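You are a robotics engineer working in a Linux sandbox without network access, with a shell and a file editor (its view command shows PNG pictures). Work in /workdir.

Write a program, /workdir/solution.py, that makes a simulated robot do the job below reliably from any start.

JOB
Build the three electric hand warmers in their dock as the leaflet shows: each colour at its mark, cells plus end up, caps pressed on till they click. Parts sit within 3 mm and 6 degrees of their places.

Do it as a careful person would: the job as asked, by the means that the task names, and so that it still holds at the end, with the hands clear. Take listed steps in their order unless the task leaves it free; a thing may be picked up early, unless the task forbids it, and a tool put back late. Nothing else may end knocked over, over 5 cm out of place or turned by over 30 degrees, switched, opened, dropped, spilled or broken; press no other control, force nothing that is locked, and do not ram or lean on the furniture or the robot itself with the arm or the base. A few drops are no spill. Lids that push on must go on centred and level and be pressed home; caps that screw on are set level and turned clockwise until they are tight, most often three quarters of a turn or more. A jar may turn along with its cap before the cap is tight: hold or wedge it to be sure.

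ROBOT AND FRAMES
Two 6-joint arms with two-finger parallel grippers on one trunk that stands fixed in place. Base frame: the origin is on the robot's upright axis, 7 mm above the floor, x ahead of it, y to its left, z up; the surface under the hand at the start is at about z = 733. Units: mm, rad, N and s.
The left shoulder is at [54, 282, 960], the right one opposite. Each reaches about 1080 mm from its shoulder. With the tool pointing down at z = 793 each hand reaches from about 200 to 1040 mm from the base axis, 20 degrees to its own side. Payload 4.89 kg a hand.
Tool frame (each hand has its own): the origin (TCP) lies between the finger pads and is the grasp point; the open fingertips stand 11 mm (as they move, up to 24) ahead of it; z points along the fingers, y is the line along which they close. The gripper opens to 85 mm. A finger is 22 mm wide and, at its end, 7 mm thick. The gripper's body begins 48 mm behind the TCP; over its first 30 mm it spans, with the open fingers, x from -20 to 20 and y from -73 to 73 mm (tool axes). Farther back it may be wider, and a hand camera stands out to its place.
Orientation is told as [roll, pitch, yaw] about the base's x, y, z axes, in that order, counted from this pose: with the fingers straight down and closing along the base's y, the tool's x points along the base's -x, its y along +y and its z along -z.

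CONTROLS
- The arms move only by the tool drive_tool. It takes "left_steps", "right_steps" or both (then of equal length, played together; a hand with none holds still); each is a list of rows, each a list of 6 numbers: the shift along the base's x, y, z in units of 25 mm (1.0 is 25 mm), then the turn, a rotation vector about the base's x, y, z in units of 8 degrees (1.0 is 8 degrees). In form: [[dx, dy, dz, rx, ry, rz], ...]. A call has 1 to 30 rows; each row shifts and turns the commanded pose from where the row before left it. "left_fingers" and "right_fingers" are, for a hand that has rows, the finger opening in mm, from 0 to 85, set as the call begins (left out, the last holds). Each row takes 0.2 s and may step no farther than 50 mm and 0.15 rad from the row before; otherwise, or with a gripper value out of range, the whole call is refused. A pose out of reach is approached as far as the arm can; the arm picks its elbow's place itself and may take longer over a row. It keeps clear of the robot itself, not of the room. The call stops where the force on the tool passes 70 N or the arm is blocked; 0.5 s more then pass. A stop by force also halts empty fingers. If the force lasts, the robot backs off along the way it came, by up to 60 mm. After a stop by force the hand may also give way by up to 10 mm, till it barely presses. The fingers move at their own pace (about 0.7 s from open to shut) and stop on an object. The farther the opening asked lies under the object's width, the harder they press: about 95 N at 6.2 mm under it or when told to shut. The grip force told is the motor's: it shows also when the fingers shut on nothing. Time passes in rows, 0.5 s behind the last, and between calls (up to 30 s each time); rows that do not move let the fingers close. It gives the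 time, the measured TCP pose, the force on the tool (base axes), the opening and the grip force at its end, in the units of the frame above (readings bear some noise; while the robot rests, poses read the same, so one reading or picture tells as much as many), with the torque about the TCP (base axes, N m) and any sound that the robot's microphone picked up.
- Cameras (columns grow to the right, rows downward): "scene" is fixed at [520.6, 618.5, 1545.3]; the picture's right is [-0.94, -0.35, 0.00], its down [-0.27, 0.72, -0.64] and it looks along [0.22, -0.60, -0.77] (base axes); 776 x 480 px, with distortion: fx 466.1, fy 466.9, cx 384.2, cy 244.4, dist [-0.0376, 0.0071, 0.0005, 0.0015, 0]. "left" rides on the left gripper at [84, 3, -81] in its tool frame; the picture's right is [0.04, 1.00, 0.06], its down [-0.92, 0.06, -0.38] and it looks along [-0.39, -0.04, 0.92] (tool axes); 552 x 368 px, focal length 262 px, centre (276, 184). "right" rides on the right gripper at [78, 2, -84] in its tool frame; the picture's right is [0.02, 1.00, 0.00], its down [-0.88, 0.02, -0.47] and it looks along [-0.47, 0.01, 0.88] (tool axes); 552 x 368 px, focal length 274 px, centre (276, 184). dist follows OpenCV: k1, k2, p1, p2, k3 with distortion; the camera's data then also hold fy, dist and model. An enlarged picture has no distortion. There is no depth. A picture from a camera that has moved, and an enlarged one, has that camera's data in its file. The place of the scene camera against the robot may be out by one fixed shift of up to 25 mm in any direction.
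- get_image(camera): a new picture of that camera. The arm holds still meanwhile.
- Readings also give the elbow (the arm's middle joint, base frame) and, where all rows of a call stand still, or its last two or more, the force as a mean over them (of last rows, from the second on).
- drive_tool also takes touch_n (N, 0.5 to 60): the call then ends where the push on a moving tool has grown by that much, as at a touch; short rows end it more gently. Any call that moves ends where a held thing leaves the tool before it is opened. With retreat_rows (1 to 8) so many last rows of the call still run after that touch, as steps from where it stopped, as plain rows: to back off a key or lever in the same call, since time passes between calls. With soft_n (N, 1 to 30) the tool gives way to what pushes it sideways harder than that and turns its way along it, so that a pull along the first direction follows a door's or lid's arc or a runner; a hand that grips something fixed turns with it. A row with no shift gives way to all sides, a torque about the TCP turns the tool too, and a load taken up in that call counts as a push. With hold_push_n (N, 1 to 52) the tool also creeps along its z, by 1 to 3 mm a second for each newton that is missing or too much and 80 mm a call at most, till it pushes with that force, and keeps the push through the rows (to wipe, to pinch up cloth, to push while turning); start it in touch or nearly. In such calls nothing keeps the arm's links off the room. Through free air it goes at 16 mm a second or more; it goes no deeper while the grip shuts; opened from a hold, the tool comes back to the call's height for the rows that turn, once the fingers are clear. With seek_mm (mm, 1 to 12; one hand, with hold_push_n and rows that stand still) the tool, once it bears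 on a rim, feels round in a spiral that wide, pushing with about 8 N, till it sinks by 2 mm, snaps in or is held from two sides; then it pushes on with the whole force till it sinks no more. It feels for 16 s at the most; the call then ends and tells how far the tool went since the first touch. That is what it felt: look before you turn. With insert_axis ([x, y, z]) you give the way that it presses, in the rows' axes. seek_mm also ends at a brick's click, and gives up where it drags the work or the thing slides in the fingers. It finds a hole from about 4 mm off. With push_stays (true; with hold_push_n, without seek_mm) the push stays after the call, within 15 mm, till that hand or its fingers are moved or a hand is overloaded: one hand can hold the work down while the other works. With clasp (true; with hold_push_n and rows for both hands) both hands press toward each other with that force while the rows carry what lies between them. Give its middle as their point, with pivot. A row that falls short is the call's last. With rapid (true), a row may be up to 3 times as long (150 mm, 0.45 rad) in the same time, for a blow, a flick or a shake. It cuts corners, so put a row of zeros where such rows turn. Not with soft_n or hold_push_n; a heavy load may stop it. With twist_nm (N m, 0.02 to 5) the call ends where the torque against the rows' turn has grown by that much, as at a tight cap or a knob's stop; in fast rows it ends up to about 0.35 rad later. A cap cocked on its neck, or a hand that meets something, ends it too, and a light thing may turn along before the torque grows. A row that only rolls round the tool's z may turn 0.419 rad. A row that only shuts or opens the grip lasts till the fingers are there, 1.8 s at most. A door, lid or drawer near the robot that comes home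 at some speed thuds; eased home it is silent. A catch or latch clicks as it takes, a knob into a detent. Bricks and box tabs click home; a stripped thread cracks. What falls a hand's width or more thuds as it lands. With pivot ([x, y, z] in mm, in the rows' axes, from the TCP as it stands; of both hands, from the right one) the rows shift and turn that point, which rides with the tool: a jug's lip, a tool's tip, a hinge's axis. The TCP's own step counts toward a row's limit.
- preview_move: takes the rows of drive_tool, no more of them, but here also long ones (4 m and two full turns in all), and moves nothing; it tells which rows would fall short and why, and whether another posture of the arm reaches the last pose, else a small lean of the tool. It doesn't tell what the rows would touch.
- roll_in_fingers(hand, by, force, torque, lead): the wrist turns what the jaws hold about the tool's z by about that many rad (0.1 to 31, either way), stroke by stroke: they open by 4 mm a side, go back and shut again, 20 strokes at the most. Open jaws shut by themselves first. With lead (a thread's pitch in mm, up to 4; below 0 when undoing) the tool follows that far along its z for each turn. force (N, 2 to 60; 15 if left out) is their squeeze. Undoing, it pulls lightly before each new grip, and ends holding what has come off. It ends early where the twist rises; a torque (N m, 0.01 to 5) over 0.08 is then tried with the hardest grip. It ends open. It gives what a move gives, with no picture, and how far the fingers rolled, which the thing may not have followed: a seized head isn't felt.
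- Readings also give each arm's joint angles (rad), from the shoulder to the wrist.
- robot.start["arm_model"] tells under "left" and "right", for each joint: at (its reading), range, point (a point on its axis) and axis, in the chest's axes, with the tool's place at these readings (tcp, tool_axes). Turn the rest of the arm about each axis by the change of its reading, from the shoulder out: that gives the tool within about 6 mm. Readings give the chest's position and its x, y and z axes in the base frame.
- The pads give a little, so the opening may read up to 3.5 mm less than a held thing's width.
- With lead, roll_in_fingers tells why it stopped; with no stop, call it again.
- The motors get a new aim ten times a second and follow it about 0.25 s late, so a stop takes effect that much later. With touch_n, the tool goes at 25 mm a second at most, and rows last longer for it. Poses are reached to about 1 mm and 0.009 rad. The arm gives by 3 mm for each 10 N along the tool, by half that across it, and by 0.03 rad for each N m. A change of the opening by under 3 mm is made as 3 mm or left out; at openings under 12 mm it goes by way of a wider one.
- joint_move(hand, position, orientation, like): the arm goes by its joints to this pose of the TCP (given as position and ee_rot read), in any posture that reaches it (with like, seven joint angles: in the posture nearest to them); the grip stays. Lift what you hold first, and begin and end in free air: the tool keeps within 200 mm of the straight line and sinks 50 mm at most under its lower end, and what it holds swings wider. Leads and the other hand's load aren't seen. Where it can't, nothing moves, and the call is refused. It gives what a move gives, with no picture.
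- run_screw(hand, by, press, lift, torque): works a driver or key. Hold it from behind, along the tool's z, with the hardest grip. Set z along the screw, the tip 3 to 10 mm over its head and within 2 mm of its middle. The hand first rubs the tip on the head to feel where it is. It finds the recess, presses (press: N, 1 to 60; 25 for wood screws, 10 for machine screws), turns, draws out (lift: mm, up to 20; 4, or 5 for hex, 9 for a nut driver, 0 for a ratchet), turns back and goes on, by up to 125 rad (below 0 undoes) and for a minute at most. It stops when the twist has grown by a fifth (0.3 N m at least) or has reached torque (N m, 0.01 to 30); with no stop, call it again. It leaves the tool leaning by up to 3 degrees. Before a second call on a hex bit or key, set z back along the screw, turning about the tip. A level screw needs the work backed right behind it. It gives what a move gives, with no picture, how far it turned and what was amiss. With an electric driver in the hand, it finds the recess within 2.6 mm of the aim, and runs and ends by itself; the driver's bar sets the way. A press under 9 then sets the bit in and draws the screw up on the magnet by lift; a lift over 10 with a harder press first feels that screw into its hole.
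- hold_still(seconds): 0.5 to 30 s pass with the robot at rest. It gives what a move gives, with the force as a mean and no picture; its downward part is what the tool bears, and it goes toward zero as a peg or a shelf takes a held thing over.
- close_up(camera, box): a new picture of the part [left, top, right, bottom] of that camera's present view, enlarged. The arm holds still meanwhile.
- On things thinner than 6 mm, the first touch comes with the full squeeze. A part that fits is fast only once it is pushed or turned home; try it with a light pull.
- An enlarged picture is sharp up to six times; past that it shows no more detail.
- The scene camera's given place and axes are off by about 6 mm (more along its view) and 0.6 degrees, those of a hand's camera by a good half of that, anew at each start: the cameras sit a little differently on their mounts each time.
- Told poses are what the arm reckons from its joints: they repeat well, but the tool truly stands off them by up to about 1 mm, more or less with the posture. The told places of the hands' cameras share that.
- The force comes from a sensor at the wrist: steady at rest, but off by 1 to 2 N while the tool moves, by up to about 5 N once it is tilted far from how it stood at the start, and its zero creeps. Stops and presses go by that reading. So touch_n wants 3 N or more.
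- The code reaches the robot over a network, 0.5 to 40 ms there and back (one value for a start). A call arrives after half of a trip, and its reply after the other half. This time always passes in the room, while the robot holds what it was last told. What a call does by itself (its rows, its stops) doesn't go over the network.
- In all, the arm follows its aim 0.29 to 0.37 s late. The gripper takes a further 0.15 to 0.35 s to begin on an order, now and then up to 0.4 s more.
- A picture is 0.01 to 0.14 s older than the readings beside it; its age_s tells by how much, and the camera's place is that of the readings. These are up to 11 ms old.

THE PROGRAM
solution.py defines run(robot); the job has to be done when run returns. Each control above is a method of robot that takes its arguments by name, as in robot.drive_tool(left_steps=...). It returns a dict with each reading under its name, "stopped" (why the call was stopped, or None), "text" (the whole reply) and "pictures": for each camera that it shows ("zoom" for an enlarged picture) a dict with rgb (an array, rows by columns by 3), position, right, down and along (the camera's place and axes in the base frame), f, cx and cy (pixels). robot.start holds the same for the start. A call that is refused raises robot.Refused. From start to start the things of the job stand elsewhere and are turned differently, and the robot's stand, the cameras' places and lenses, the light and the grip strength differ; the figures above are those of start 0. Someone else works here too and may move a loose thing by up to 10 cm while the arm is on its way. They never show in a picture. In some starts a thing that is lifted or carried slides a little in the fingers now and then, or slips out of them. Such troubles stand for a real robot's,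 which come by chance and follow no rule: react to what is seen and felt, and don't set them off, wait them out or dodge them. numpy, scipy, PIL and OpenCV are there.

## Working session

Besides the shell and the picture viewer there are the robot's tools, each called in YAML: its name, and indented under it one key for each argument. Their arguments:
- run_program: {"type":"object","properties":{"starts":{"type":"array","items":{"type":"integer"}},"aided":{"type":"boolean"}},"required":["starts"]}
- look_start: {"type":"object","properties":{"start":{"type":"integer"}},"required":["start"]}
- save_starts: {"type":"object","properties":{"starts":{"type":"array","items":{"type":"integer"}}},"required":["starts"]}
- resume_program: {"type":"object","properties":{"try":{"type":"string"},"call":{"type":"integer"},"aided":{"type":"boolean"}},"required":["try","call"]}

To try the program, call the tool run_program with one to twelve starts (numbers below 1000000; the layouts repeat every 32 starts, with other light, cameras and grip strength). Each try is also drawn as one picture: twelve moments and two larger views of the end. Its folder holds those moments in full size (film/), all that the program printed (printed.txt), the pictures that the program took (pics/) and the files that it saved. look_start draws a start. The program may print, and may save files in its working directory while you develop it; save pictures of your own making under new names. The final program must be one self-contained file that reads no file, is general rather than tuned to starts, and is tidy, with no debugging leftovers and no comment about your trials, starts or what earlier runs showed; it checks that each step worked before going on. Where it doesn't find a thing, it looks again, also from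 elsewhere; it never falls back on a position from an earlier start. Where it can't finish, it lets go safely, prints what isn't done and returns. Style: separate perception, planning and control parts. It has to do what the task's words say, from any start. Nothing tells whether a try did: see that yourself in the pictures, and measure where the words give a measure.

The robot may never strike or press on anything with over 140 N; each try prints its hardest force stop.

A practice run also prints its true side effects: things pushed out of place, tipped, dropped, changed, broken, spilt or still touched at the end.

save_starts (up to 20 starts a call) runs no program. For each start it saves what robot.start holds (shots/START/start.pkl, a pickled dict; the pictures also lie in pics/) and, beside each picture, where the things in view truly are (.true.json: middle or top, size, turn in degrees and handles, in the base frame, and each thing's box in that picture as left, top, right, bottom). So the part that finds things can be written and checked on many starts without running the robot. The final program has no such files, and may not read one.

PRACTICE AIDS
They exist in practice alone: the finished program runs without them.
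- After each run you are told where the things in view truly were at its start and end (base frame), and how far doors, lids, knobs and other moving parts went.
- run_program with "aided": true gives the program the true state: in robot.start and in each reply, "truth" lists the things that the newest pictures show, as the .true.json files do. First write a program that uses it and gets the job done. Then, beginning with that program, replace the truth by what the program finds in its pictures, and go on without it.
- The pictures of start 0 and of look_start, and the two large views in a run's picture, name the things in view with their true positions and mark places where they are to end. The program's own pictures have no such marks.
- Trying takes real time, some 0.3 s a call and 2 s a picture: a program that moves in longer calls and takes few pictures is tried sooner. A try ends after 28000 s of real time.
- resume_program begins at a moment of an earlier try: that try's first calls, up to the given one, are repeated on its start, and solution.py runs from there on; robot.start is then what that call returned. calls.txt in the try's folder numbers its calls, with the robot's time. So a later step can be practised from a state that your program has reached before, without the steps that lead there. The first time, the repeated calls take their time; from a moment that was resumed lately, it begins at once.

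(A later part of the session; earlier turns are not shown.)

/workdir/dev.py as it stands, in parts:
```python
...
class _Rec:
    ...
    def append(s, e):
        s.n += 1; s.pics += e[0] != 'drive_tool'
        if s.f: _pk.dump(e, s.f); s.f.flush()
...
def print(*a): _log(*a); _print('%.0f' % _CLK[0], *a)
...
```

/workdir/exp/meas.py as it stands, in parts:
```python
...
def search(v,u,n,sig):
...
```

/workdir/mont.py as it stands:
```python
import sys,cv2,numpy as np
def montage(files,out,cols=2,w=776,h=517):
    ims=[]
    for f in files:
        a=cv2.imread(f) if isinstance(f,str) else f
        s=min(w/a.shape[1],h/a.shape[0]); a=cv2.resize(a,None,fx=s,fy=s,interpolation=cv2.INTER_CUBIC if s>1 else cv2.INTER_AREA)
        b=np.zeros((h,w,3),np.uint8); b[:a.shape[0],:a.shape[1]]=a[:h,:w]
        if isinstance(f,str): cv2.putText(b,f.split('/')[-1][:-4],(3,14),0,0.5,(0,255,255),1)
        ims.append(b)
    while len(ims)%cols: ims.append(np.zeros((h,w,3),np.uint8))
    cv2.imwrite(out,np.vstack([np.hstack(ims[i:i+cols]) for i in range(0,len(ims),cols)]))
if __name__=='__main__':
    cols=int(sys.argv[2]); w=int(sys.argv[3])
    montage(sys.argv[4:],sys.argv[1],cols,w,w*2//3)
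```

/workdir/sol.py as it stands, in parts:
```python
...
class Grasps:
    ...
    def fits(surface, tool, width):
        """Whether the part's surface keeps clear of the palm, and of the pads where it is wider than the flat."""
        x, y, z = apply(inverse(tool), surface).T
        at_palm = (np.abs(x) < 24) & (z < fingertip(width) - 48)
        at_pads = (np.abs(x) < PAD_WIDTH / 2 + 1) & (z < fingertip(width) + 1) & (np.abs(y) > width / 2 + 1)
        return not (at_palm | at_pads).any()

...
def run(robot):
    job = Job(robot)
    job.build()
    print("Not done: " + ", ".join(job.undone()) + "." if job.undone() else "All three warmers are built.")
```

```bash
cd /workdir && ls runs/029_start22 runs/029_start22/pics | head -20; ls runs/029_start22/pics | wc -l; cut -c1-110 runs/029_start22/calls.txt | awk '{k=$4; if(k!="drive_tool") print $1,$2,$4}' | tr '\n' ';' | cut -c1-7000
```

```text
runs/029_start22:
calls.txt
film
film.png
pics
printed.txt
solution.py

runs/029_start22/pics:
000_left.json
000_left.png
000_right.json
000_right.png
000_scene.json
000_scene.png
004_left.json
004_left.png
005_right.json
005_right.png
006_scene.json
640
3 5.1 get_image;4 5.1 get_image;5 5.2 get_image;7 7.5 get_image;10 12.2 get_image;12 13.9 get_image;14 15.8 get_image;16 17.8 get_image;18 19.5 get_image;20 21.4 get_image;22 23.1 get_image;24 24.7 get_image;26 26.4 get_image;28 28.1 get_image;30 29.7 get_image;32 31.6 get_image;34 33.3 get_image;36 37.4 get_image;38 39.0 get_image;40 40.7 get_image;43 47.4 get_image;45 49.4 get_image;47 52.2 get_image;49 54.0 get_image;51 55.8 get_image;53 57.6 get_image;55 59.1 get_image;57 60.8 get_image;59 62.6 get_image;61 64.1 get_image;63 65.8 get_image;65 67.6 get_image;67 71.7 get_image;69 73.3 get_image;71 74.8 get_image;73 101.7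 close_up;75 103.3 close_up;77 104.6 close_up;79 106.8 close_up;80 106.8 close_up;81 106.9 close_up;82 106.9 close_up;83 107.0 close_up;85 108.9 close_up;86 109.0 close_up;87 109.0 close_up;88 109.1 close_up;89 109.1 close_up;91 111.1 close_up;92 111.1 close_up;93 111.2 close_up;94 111.2 close_up;95 111.3 close_up;98 117.3 close_up;99 117.4 close_up;100 117.5 close_up;101 117.5 close_up;102 117.5 close_up;103 117.6 close_up;104 117.6 close_up;106 119.6 close_up;107 119.6 close_up;108 119.7 close_up;109 119.7 close_up;110 119.8 close_up;111 119.8 close_up;112 119.9 close_up;114 121.8 close_up;115 121.9 close_up;116 121.9 close_up;117 122.0 close_up;118 122.0 close_up;119 122.1 close_up;120 122.1 close_up;123 129.6 close_up;125 132.8 close_up;127 146.6 close_up;132 157.6 close_up;133 157.7 close_up;139 165.6 close_up;140 165.6 close_up;142 168.2 close_up;147 178.6 close_up;148 178.7 close_up;154 187.4 close_up;155 187.5 close_up;157 190.7 close_up;162 201.8 close_up;163 201.8 close_up;169 210.2 close_up;170 210.3 close_up;172 214.2 close_up;177 225.8 close_up;178 225.9 close_up;184 238.4 close_up;185 238.4 close_up;187 242.7 close_up;192 253.4 close_up;193 253.4 close_up;199 265.9 close_up;200 266.0 close_up;202 269.1 close_up;207 280.1 close_up;208 280.2 close_up;214 292.7 close_up;215 292.8 close_up;218 303.5 close_up;223 313.4 close_up;224 313.5 close_up;230 324.7 close_up;231 324.7 close_up;233 329.9 close_up;238 339.8 close_up;239 339.8 close_up;245 350.9 close_up;246 350.9 close_up;248 355.6 close_up;253 364.2 close_up;254 364.3 close_up;260 376.3 close_up;261 376.4 close_up;263 381.4 close_up;268 390.6 close_up;269 390.7 close_up;275 401.7 close_up;276 401.7 close_up;278 406.4 close_up;284 419.4 close_up;285 419.4 close_up;291 430.5 close_up;292 430.6 close_up;294 434.3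 close_up;299 445.4 close_up;300 445.4 close_up;306 456.6 close_up;307 456.6 close_up;309 461.0 close_up;314 470.6 close_up;315 470.7 close_up;321 478.4 close_up;322 478.5 close_up;324 481.1 close_up;329 490.0 close_up;330 490.1 close_up;336 498.5 close_up;337 498.6 close_up;339 502.1 close_up;344 513.1 close_up;345 513.2 close_up;351 521.6 close_up;352 521.7 close_up;355 531.8 close_up;360 543.3 close_up;361 543.3 close_up;373 561.5 close_up;374 561.6 close_up;382 571.5 close_up;383 571.6 close_up;385 574.7 close_up;390 585.3 close_up;391 585.4 close_up;399 604.2 get_image;400 604.2 get_image;402 607.1 get_image;404 609.3 get_image;406 611.3 get_image;408 613.2 get_image;410 615.2 get_image;412 617.2 get_image;414 619.0 get_image;416 621.0 get_image;418 622.9 get_image;420 624.5 get_image;422 626.4 get_image;424 628.2 get_image;426 632.9 get_image;428 634.7 get_image;430 636.4 get_image;433 642.9 get_image;435 645.1 get_image;437 647.0 get_image;439 649.0 get_image;441 650.9 get_image;443 652.9 get_image;445 654.7 get_image;447 656.6 get_image;449 658.6 get_image;451 660.5 get_image;453 662.5 get_image;455 664.2 get_image;457 669.0 get_image;459 670.8 get_image;461 672.3 get_image;463 684.2 close_up;464 684.3 close_up;466 686.3 close_up;467 686.3 close_up;469 688.3 close_up;470 688.3 close_up;473 695.1 close_up;475 697.1 close_up;477 699.0 close_up;480 709.8 close_up;481 709.8 close_up;483 715.2 close_up;488 726.1 close_up;489 726.1 close_up;497 744.9 get_image;498 744.9 get_image;500 747.7 get_image;502 749.8 get_image;504 751.8 get_image;506 753.7 get_image;508 755.9 get_image;510 758.1 get_image;512 759.8 get_image;514 761.8 get_image;516 763.8 get_image;518 765.5 get_image;520 767.5 get_image;522 769.4 get_image;524 774.2 get_image;526 776.2 get_image;528 777.9 get_image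;531 784.4 get_image;533 786.5 get_image;535 788.7 get_image;537 790.6 get_image;539 792.6 get_image;541 794.5 get_image;543 796.3 get_image;545 798.3 get_image;547 800.2 get_image;549 802.0 get_image;551 804.0 get_image;553 805.9 get_image;555 810.7 get_image;557 812.5 get_image;559 814.0 get_image;561 825.6 close_up;562 825.7 close_up;563 825.7 close_up;565 828.6 close_up;566 828.7 close_up;567 828.7 close_up;569 831.6 close_up;570 831.6 close_up;571 831.7 close_up;573 838.9 close_up;574 838.9 close_up;576 844.4 close_up;581 854.6 close_up;582 854.7 close_up;590 873.6 get_image;591 873.6 get_image;593 876.4 get_image;595 878.5 get_image;597 880.7 get_image;599 882.8 get_image;601 885.0 get_image;603 887.1 get_image;605 888.9 get_image;607 890.8 get_image;609 892.8 get_image;611 894.3 get_image;613 896.3 get_image;615 898.2 get_image;617 903.0 get_image;619 905.9 get_image;621 907.4 get_image;624 914.8 get_image;626 916.9 get_image;628 918.9 get_image;630 921.0 get_image;632 923.0 get_image;634 925.8 get_image;636 927.6 get_image;638 930.4 get_image;640 932.4 get_image;642 934.1 get_image;644 936.1 get_image;646 938.1 get_image;648 942.8 get_image;650 944.6 get_image;652 946.1 get_image;654 956.9 close_up;656 958.7 close_up;658 960.1 close_up;660 962.2 close_up;661 962.3 close_up;663 965.1 close_up;664 965.2 close_up;666 967.1 close_up;667 967.2 close_up;670 973.8 close_up;672 975.8 close_up;674 978.1 close_up;677 985.6 close_up;679 988.6 close_up;681 994.6 close_up;682 994.6 close_up;698 1019.0 close_up;699 1019.1 close_up;701 1023.2 close_up;706 1033.6 close_up;707 1033.7 close_up;713 1043.6 close_up;714 1043.6 close_up;723 1057.6 close_up;724 1057.7 close_up;727 1067.6 close_up;732 1078.1 close_up;733 1078.1 close_up;741 1091.2 close_up;742 1091.3 close_up;750 1103.0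 close_up;751 1103.0 close_up;
```

View /workdir/runs/029_start22/film.png

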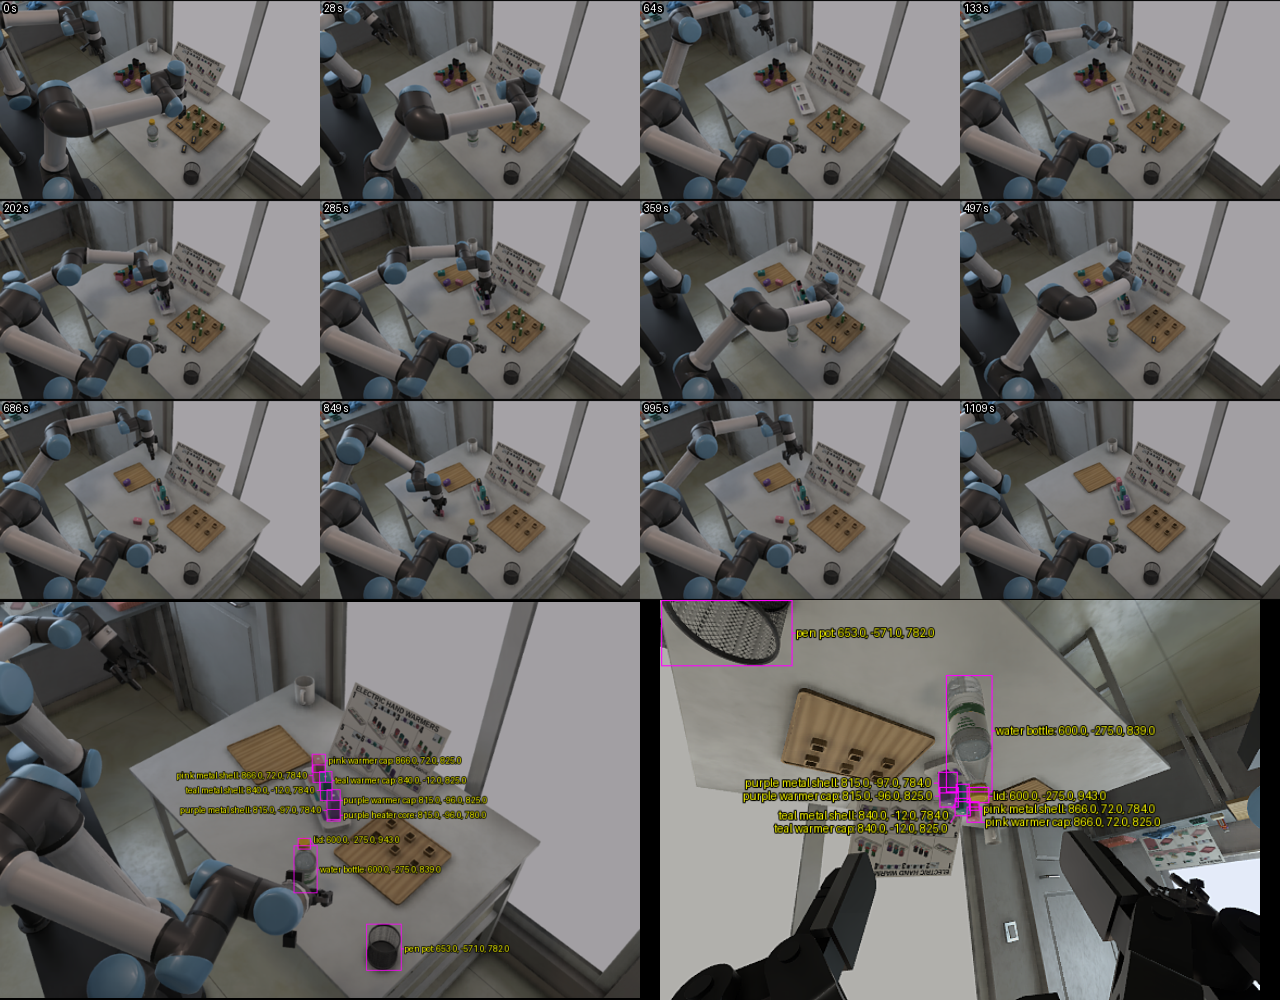

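```bash
cd /workdir && ls runs/029_start22/pics | grep png | awk -F_ '$1>385 && $1<395 || $1>485 && $1<492 || $1>578 && $1<585 || $1>704&&$1<716' | tr '\n' ' '; cat > showp.py <<'E'
import sys,cv2,glob
from mont import montage
ims=[]; cols=int(sys.argv[1]); w=int(sys.argv[2])
for a in sys.argv[3:]:
    if 'start' in a: run=a; continue
    im=cv2.imread(glob.glob(f'runs/{run}/pics/{int(a)+1:03d}_*.png')[0]); cv2.putText(im,run.split('start')[1]+':'+a,(3,18),0,0.7,(0,255,255),2); ims.append(im)
montage(ims,'tmp/m.png',cols,w,w*2//3)
E
python3 showp.py 4 400 029_start22 390 391 488 489 581 582 706 707 681 698 713 714; sed -n '678,726p' runs/029_start22/calls.txt | cut -c1-200
```

```text
390_zoom.png 391_zoom.png 487_left.png 489_left.png 491_left.png 580_left.png 582_left.png 584_left.png 705_zoom.png 707_zoom.png 709_zoom.png 711_zoom.png 712_zoom.png 714_zoom.png 715_zoom.png 678 988.5 s drive_tool
679 988.6 s close_up
680 994.6 s drive_tool
681 994.6 s close_up
682 994.6 s close_up
683 999.0 s drive_tool
684 1000.3 s drive_tool
685 1001.7 s drive_tool
686 1003.2 s drive_tool
687 1004.7 s drive_tool
688 1006.2 s drive_tool
689 1007.7 s drive_tool
690 1009.2 s drive_tool
691 1010.6 s drive_tool
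692 1012.1 s drive_tool
693 1013.6 s drive_tool
694 1014.9 s drive_tool
695 1016.0 s drive_tool
696 1017.1 s drive_tool
697 1019.0 s drive_tool
698 1019.0 s close_up
699 1019.1 s close_up
700 1023.2 s drive_tool
701 1023.2 s close_up
702 1024.5 s drive_tool
703 1026.8 s drive_tool
704 1028.1 s drive_tool
705 1033.6 s drive_tool
706 1033.6 s close_up
707 1033.7 s close_up
708 1035.0 s drive_tool
709 1037.0 s drive_tool
710 1040.3 s drive_tool
711 1042.0 s drive_tool
712 1043.5 s drive_tool
713 1043.6 s close_up
714 1043.6 s close_up
715 1047.3 s drive_tool
716 1048.6 s drive_tool
717 1049.9 s drive_tool
718 1051.4 s drive_tool
719 1052.9 s drive_tool
720 1054.4 s drive_tool
721 1055.9 s drive_tool
722 1057.6 s drive_tool
723 1057.6 s close_up
724 1057.7 s close_up
725 1062.3 s drive_tool
726 1067.6 s drive_toolTraceback (most recent call last):
  File "/workdir/showp.py", line 6, in <module>
    im=cv2.imread(glob.glob(f'runs/{run}/pics/{int(a)+1:03d}_*.png')[0]); cv2.putText(im,run.split('start')[1]+':'+a,(3,18),0,0.7,(0,255,255),2); ims.append(im)
                  ~~~~~~~~~~~~~~~~~~~~~~~~~~~~~~~~~~~~~~~~~~~~~~~~~~^^^
IndexError: list index out of range
```

View /workdir/tmp/m.png

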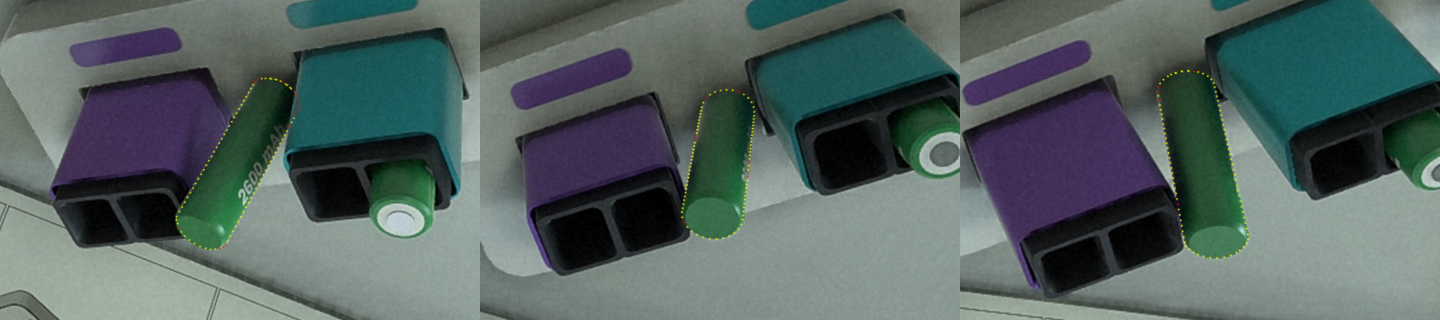

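```bash
cd /workdir && cat > showp.py <<'E'
import sys,cv2,glob
from mont import montage
def files(run):
    calls=[int(l.split()[0]) for l in open(f'runs/{run}/calls.txt') if l.split()[-1] in('get_image','close_up')]
    fs=sorted((f for f in glob.glob(f'runs/{run}/pics/*.png') if '/000_' not in f),key=lambda f:int(f.split('/')[-1].split('_')[0]))
    assert len(calls)==len(fs),(len(calls),len(fs))
    return dict(zip(calls,fs))
if __name__=='__main__':
    ims=[]; cols=int(sys.argv[1]); w=int(sys.argv[2])
    for a in sys.argv[3:]:
        if 'start' in a: run=a; F=files(a); continue
        im=cv2.imread(F[int(a)]); cv2.putText(im,run.split('start')[1]+':'+a,(3,18),0,0.7,(0,255,255),2); ims.append(im)
    montage(ims,'tmp/m.png',cols,w,w*2//3)
E
rm tmp/m.png; python3 showp.py 4 400 029_start22 390 391 488 489 581 582 706 707 681 698 713 714
```

```text
(no output)
```

View /workdir/tmp/m.png

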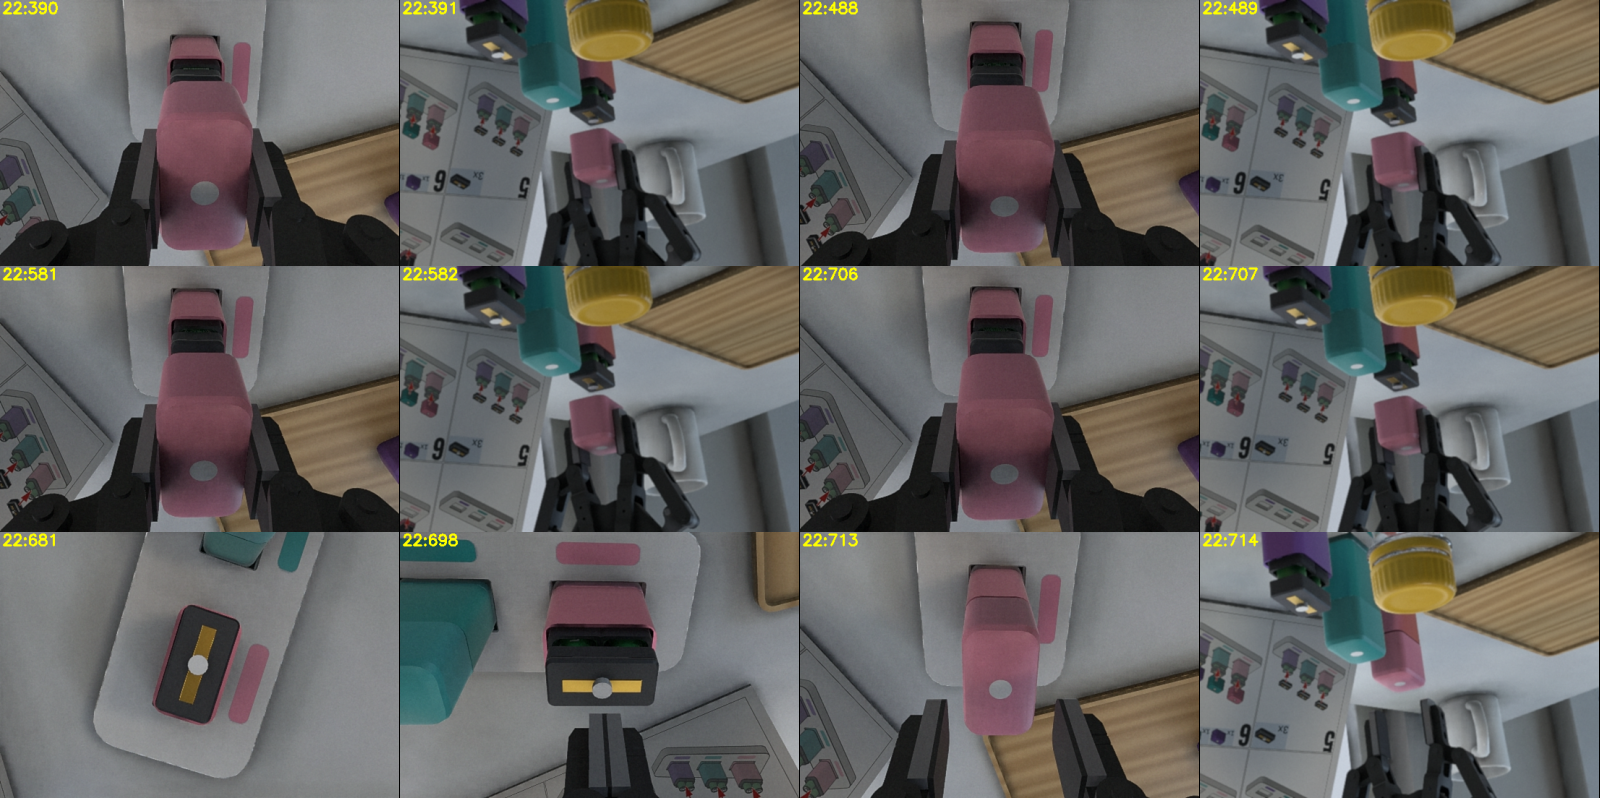

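```bash
cd /workdir && cat > tmp/t77.py <<'E'
import glob,re,collections,numpy as np
D=collections.defaultdict(list); nv=collections.Counter(); regs=[]
for f in sorted(glob.glob('runs/*/log.txt')):
    if f<'runs/020': continue
    cur=None; fits=collections.OrderedDict()
    for l in open(f):
        m=re.search(r"MOVE #\d+ \('(?:\w+ )?(\w+)[UBND] ",l)
        if m: cur=m[1]
        m=re.search(r'reg (\S+)',l)
        if m: regs.append((float(m[1]),f.split('/')[1],l[:7]))
        m=re.search(r'fit #(\d+) (\w+) (\d) m(\S+)',l)
        if m: fits.setdefault((int(m[1]),m[2],m[3]),[]).append(float(m[4]))
        if 'SEAT' in l and fits:
            k,v=list(fits.items())[-1]; D[k[1]+(' under cap' if k[1]=='bridge' and cur=='cap' else '')].append((max(v),k[2],f.split('/')[1],k[0])); fits.pop(k)
    for k,v in fits.items():
        D[('hold ' if len(v)==2 else 'take ')+k[1]].append((max(v),k[2],f.split('/')[1],k[0]))
for k,v in sorted(D.items()): print(k,len(v),'median',np.median([x[0] for x in v]),sorted(v)[:5])
print(len(regs),sorted(regs)[:30])
E
python3 tmp/t77.py; grep -h Setback runs/02[0-9]*/printed.txt | sed -E 's/^[0-9]+ //; s/(pink|teal|purple) //' | sort | uniq -c | sort -rn; grep -E "bridge of.*(not in|lifted)" runs/0*/printed.txt
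```

```text
bridge 83 median 0.87 [(0.67, '2', '021_start70', 355), (0.69, '2', '021_start70', 325), (0.73, '2', '028_start209', 463), (0.75, '2', '020_start33', 618), (0.75, '2', '020_start42', 1270)]
bridge under cap 80 median 0.8 [(0.58, '2', '027_start97', 1100), (0.67, '2', '021_start70', 363), (0.68, '2', '028_start194', 549), (0.68, '2', '028_start209', 546), (0.69, '2', '028_start205', 581)]
cap 160 median 0.81 [(0.58, '2', '027_start162', 715), (0.58, '2', '028_start205', 634), (0.63, '2', '027_start147', 857), (0.64, '2', '020_start48', 1342), (0.64, '2', '026_start136', 525)]
cell 172 median 0.8 [(0.58, '2', '027_start147', 361), (0.59, '2', '027_start97', 978), (0.61, '2', '020_start33', 432), (0.63, '2', '020_start42', 769), (0.63, '2', '027_start97', 993)]
core 90 median 0.81 [(0.68, '2', '026_start169', 144), (0.69, '2', '028_start194', 152), (0.71, '2', '021_start75', 158), (0.72, '2', '026_start136', 145), (0.73, '2', '020_start33', 166)]
hold bridge 92 median 0.85 [(0.45, '2', '027_start97', 1068), (0.63, '2', '021_start70', 318), (0.7, '2', '026_start136', 443), (0.73, '2', '020_start33', 611), (0.73, '2', '020_start33', 726)]
hold cap 83 median 0.82 [(0.61, '2', '021_start70', 363), (0.66, '2', '021_start75', 364), (0.67, '2', '028_start194', 496), (0.69, '2', '021_start75', 423), (0.69, '2', '026_start136', 533)]
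hold cell 182 median 0.88 [(0.55, '2', '028_start209', 410), (0.56, '2', '020_start40', 910), (0.64, '2', '027_start97', 971), (0.7, '2', '027_start147', 499), (0.7, '2', '028_start209', 395)]
hold core 104 median 0.76 [(0.57, '2', '027_start147', 153), (0.65, '2', '026_start136', 138), (0.66, '2', '027_start147', 168), (0.67, '2', '020_start48', 138), (0.67, '2', '028_start194', 145)]
hold shell 107 median 0.86 [(0.71, '2', '027_start147', 198), (0.73, '2', '026_start136', 204), (0.73, '2', '028_start194', 329), (0.74, '2', '020_start33', 364), (0.74, '2', '026_start136', 189)]
shell 86 median 0.83 [(0.61, '2', '020_start33', 371), (0.62, '2', '020_start42', 579), (0.65, '2', '020_start33', 196), (0.65, '2', '020_start42', 437), (0.66, '2', '020_start46', 450)]
take bridge 98 median 0.98 [(0.74, '1', '020_start42', 1256), (0.84, '1', '020_start40', 1129), (0.87, '1', '020_start48', 1298), (0.87, '1', '027_start97', 1077), (0.89, '1', '021_start75', 343)]
take cap 90 median 0.9 [(0.69, '1', '027_start162', 690), (0.71, '1', '027_start168', 1505), (0.72, '1', '021_start66', 366), (0.75, '1', '026_start71', 597), (0.76, '1', '026_start115', 381)]
take cell 201 median 0.9 [(0.67, '1', '027_start130', 224), (0.69, '1', '021_start66', 229), (0.73, '1', '020_start48', 663), (0.73, '1', '027_start130', 382), (0.74, '1', '027_start97', 935)]
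take core 114 median 0.9 [(0.74, '1', '028_start207', 187), (0.8, '1', '027_start168', 422), (0.81, '1', '021_start75', 145), (0.81, '1', '027_start130', 163), (0.82, '1', '020_start33', 123)]
take shell 117 median 0.98 [(0.44, '2', '027_start168', 591), (0.87, '1', '020_start33', 357), (0.88, '1', '020_start42', 566), (0.89, '1', '026_start71', 267), (0.9, '1', '020_start46', 422)]
2238 [(0.05, '020_start46', '1188.2 '), (0.06, '020_start46', ' 875.7 '), (0.06, '020_start46', '1350.6 '), (0.07, '020_start46', '1035.5 '), (0.1, '020_start46', ' 720.2 '), (0.23, '020_start46', ' 720.2 '), (0.23, '020_start46', '1035.5 '), (0.26, '020_start46', '1188.2 '), (0.26, '020_start46', '1350.6 '), (0.36, '020_start46', ' 875.7 '), (0.44, '021_start70', ' 417.9 '), (0.45, '020_start48', ' 335.3 '), (0.45, '021_start70', ' 379.9 '), (0.46, '028_start209', ' 649.0 '), (0.47, '021_start70', ' 428.0 '), (0.47, '021_start70', ' 523.7 '), (0.48, '021_start70', ' 441.7 '), (0.48, '021_start70', ' 569.7 '), (0.48, '028_start209', ' 708.9 '), (0.49, '020_start48', ' 343.3 '), (0.49, '021_start70', ' 448.9 '), (0.49, '027_start130', ' 727.4 '), (0.49, '027_start130', ' 881.1 '), (0.49, '028_start194', ' 747.6 '), (0.49, '028_start209', ' 609.0 '), (0.5, '020_start33', ' 905.3 '), (0.5, '021_start70', ' 460.9 '), (0.5, '021_start70', ' 468.1 '), (0.5, '027_start130', ' 629.9 '), (0.5, '027_start130', ' 735.0 ')]
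     16 Setback: the cell was dropped on purpose.
     14 Setback: the core was dropped on purpose.
      9 Setback: the shell was dropped on purpose.
      7 Setback: no core is to be found where it can be taken.
      7 Setback: no bridge is to be found where it can be taken.
      6 Setback: the shell is no longer where it was.
      6 Setback: the bridge was dropped on purpose.
      6 Setback: no cap is to be found where it can be taken.
      5 Setback: the shell does not sit in the fingers as it should.
      5 Setback: the cap was dropped on purpose.
      4 Setback: the cell slipped out of the fingers.
      3 Setback: the bridge of the warmer is not in its place.
      2 Setback: the core slipped out of the fingers.
      2 Setback: the cell is not where it was put.
      2 Setback: the cap slipped out of the fingers.
      1 Setback: the shell slipped out of the fingers.
      1 Setback: the shell of the warmer is not in its place.
      1 Setback: the shell does not go into its place.
      1 Setback: the fingers met something on their way to the shell.
      1 Setback: the core is no longer where it was.
      1 Setback: the cell is the wrong way up.
      1 Setback: the cap is no longer where it was.
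      1 Setback: the bridge is the wrong way up.
      1 Setback: the bridge is no longer where it was.
      1 Setback: no shell is to be found where it can be taken.
      1 Setback: no cell is to be found where it can be taken.
runs/017_start5/printed.txt:782 Setback: the bridge of the purple warmer is not in its place.
runs/029_start22/printed.txt:Setback: the bridge of the pink warmer is not in its place.
runs/029_start22/printed.txt:Setback: the bridge of the pink warmer is not in its place.
runs/029_start22/printed.txt:Setback: the bridge of the pink warmer is not in its place.
```

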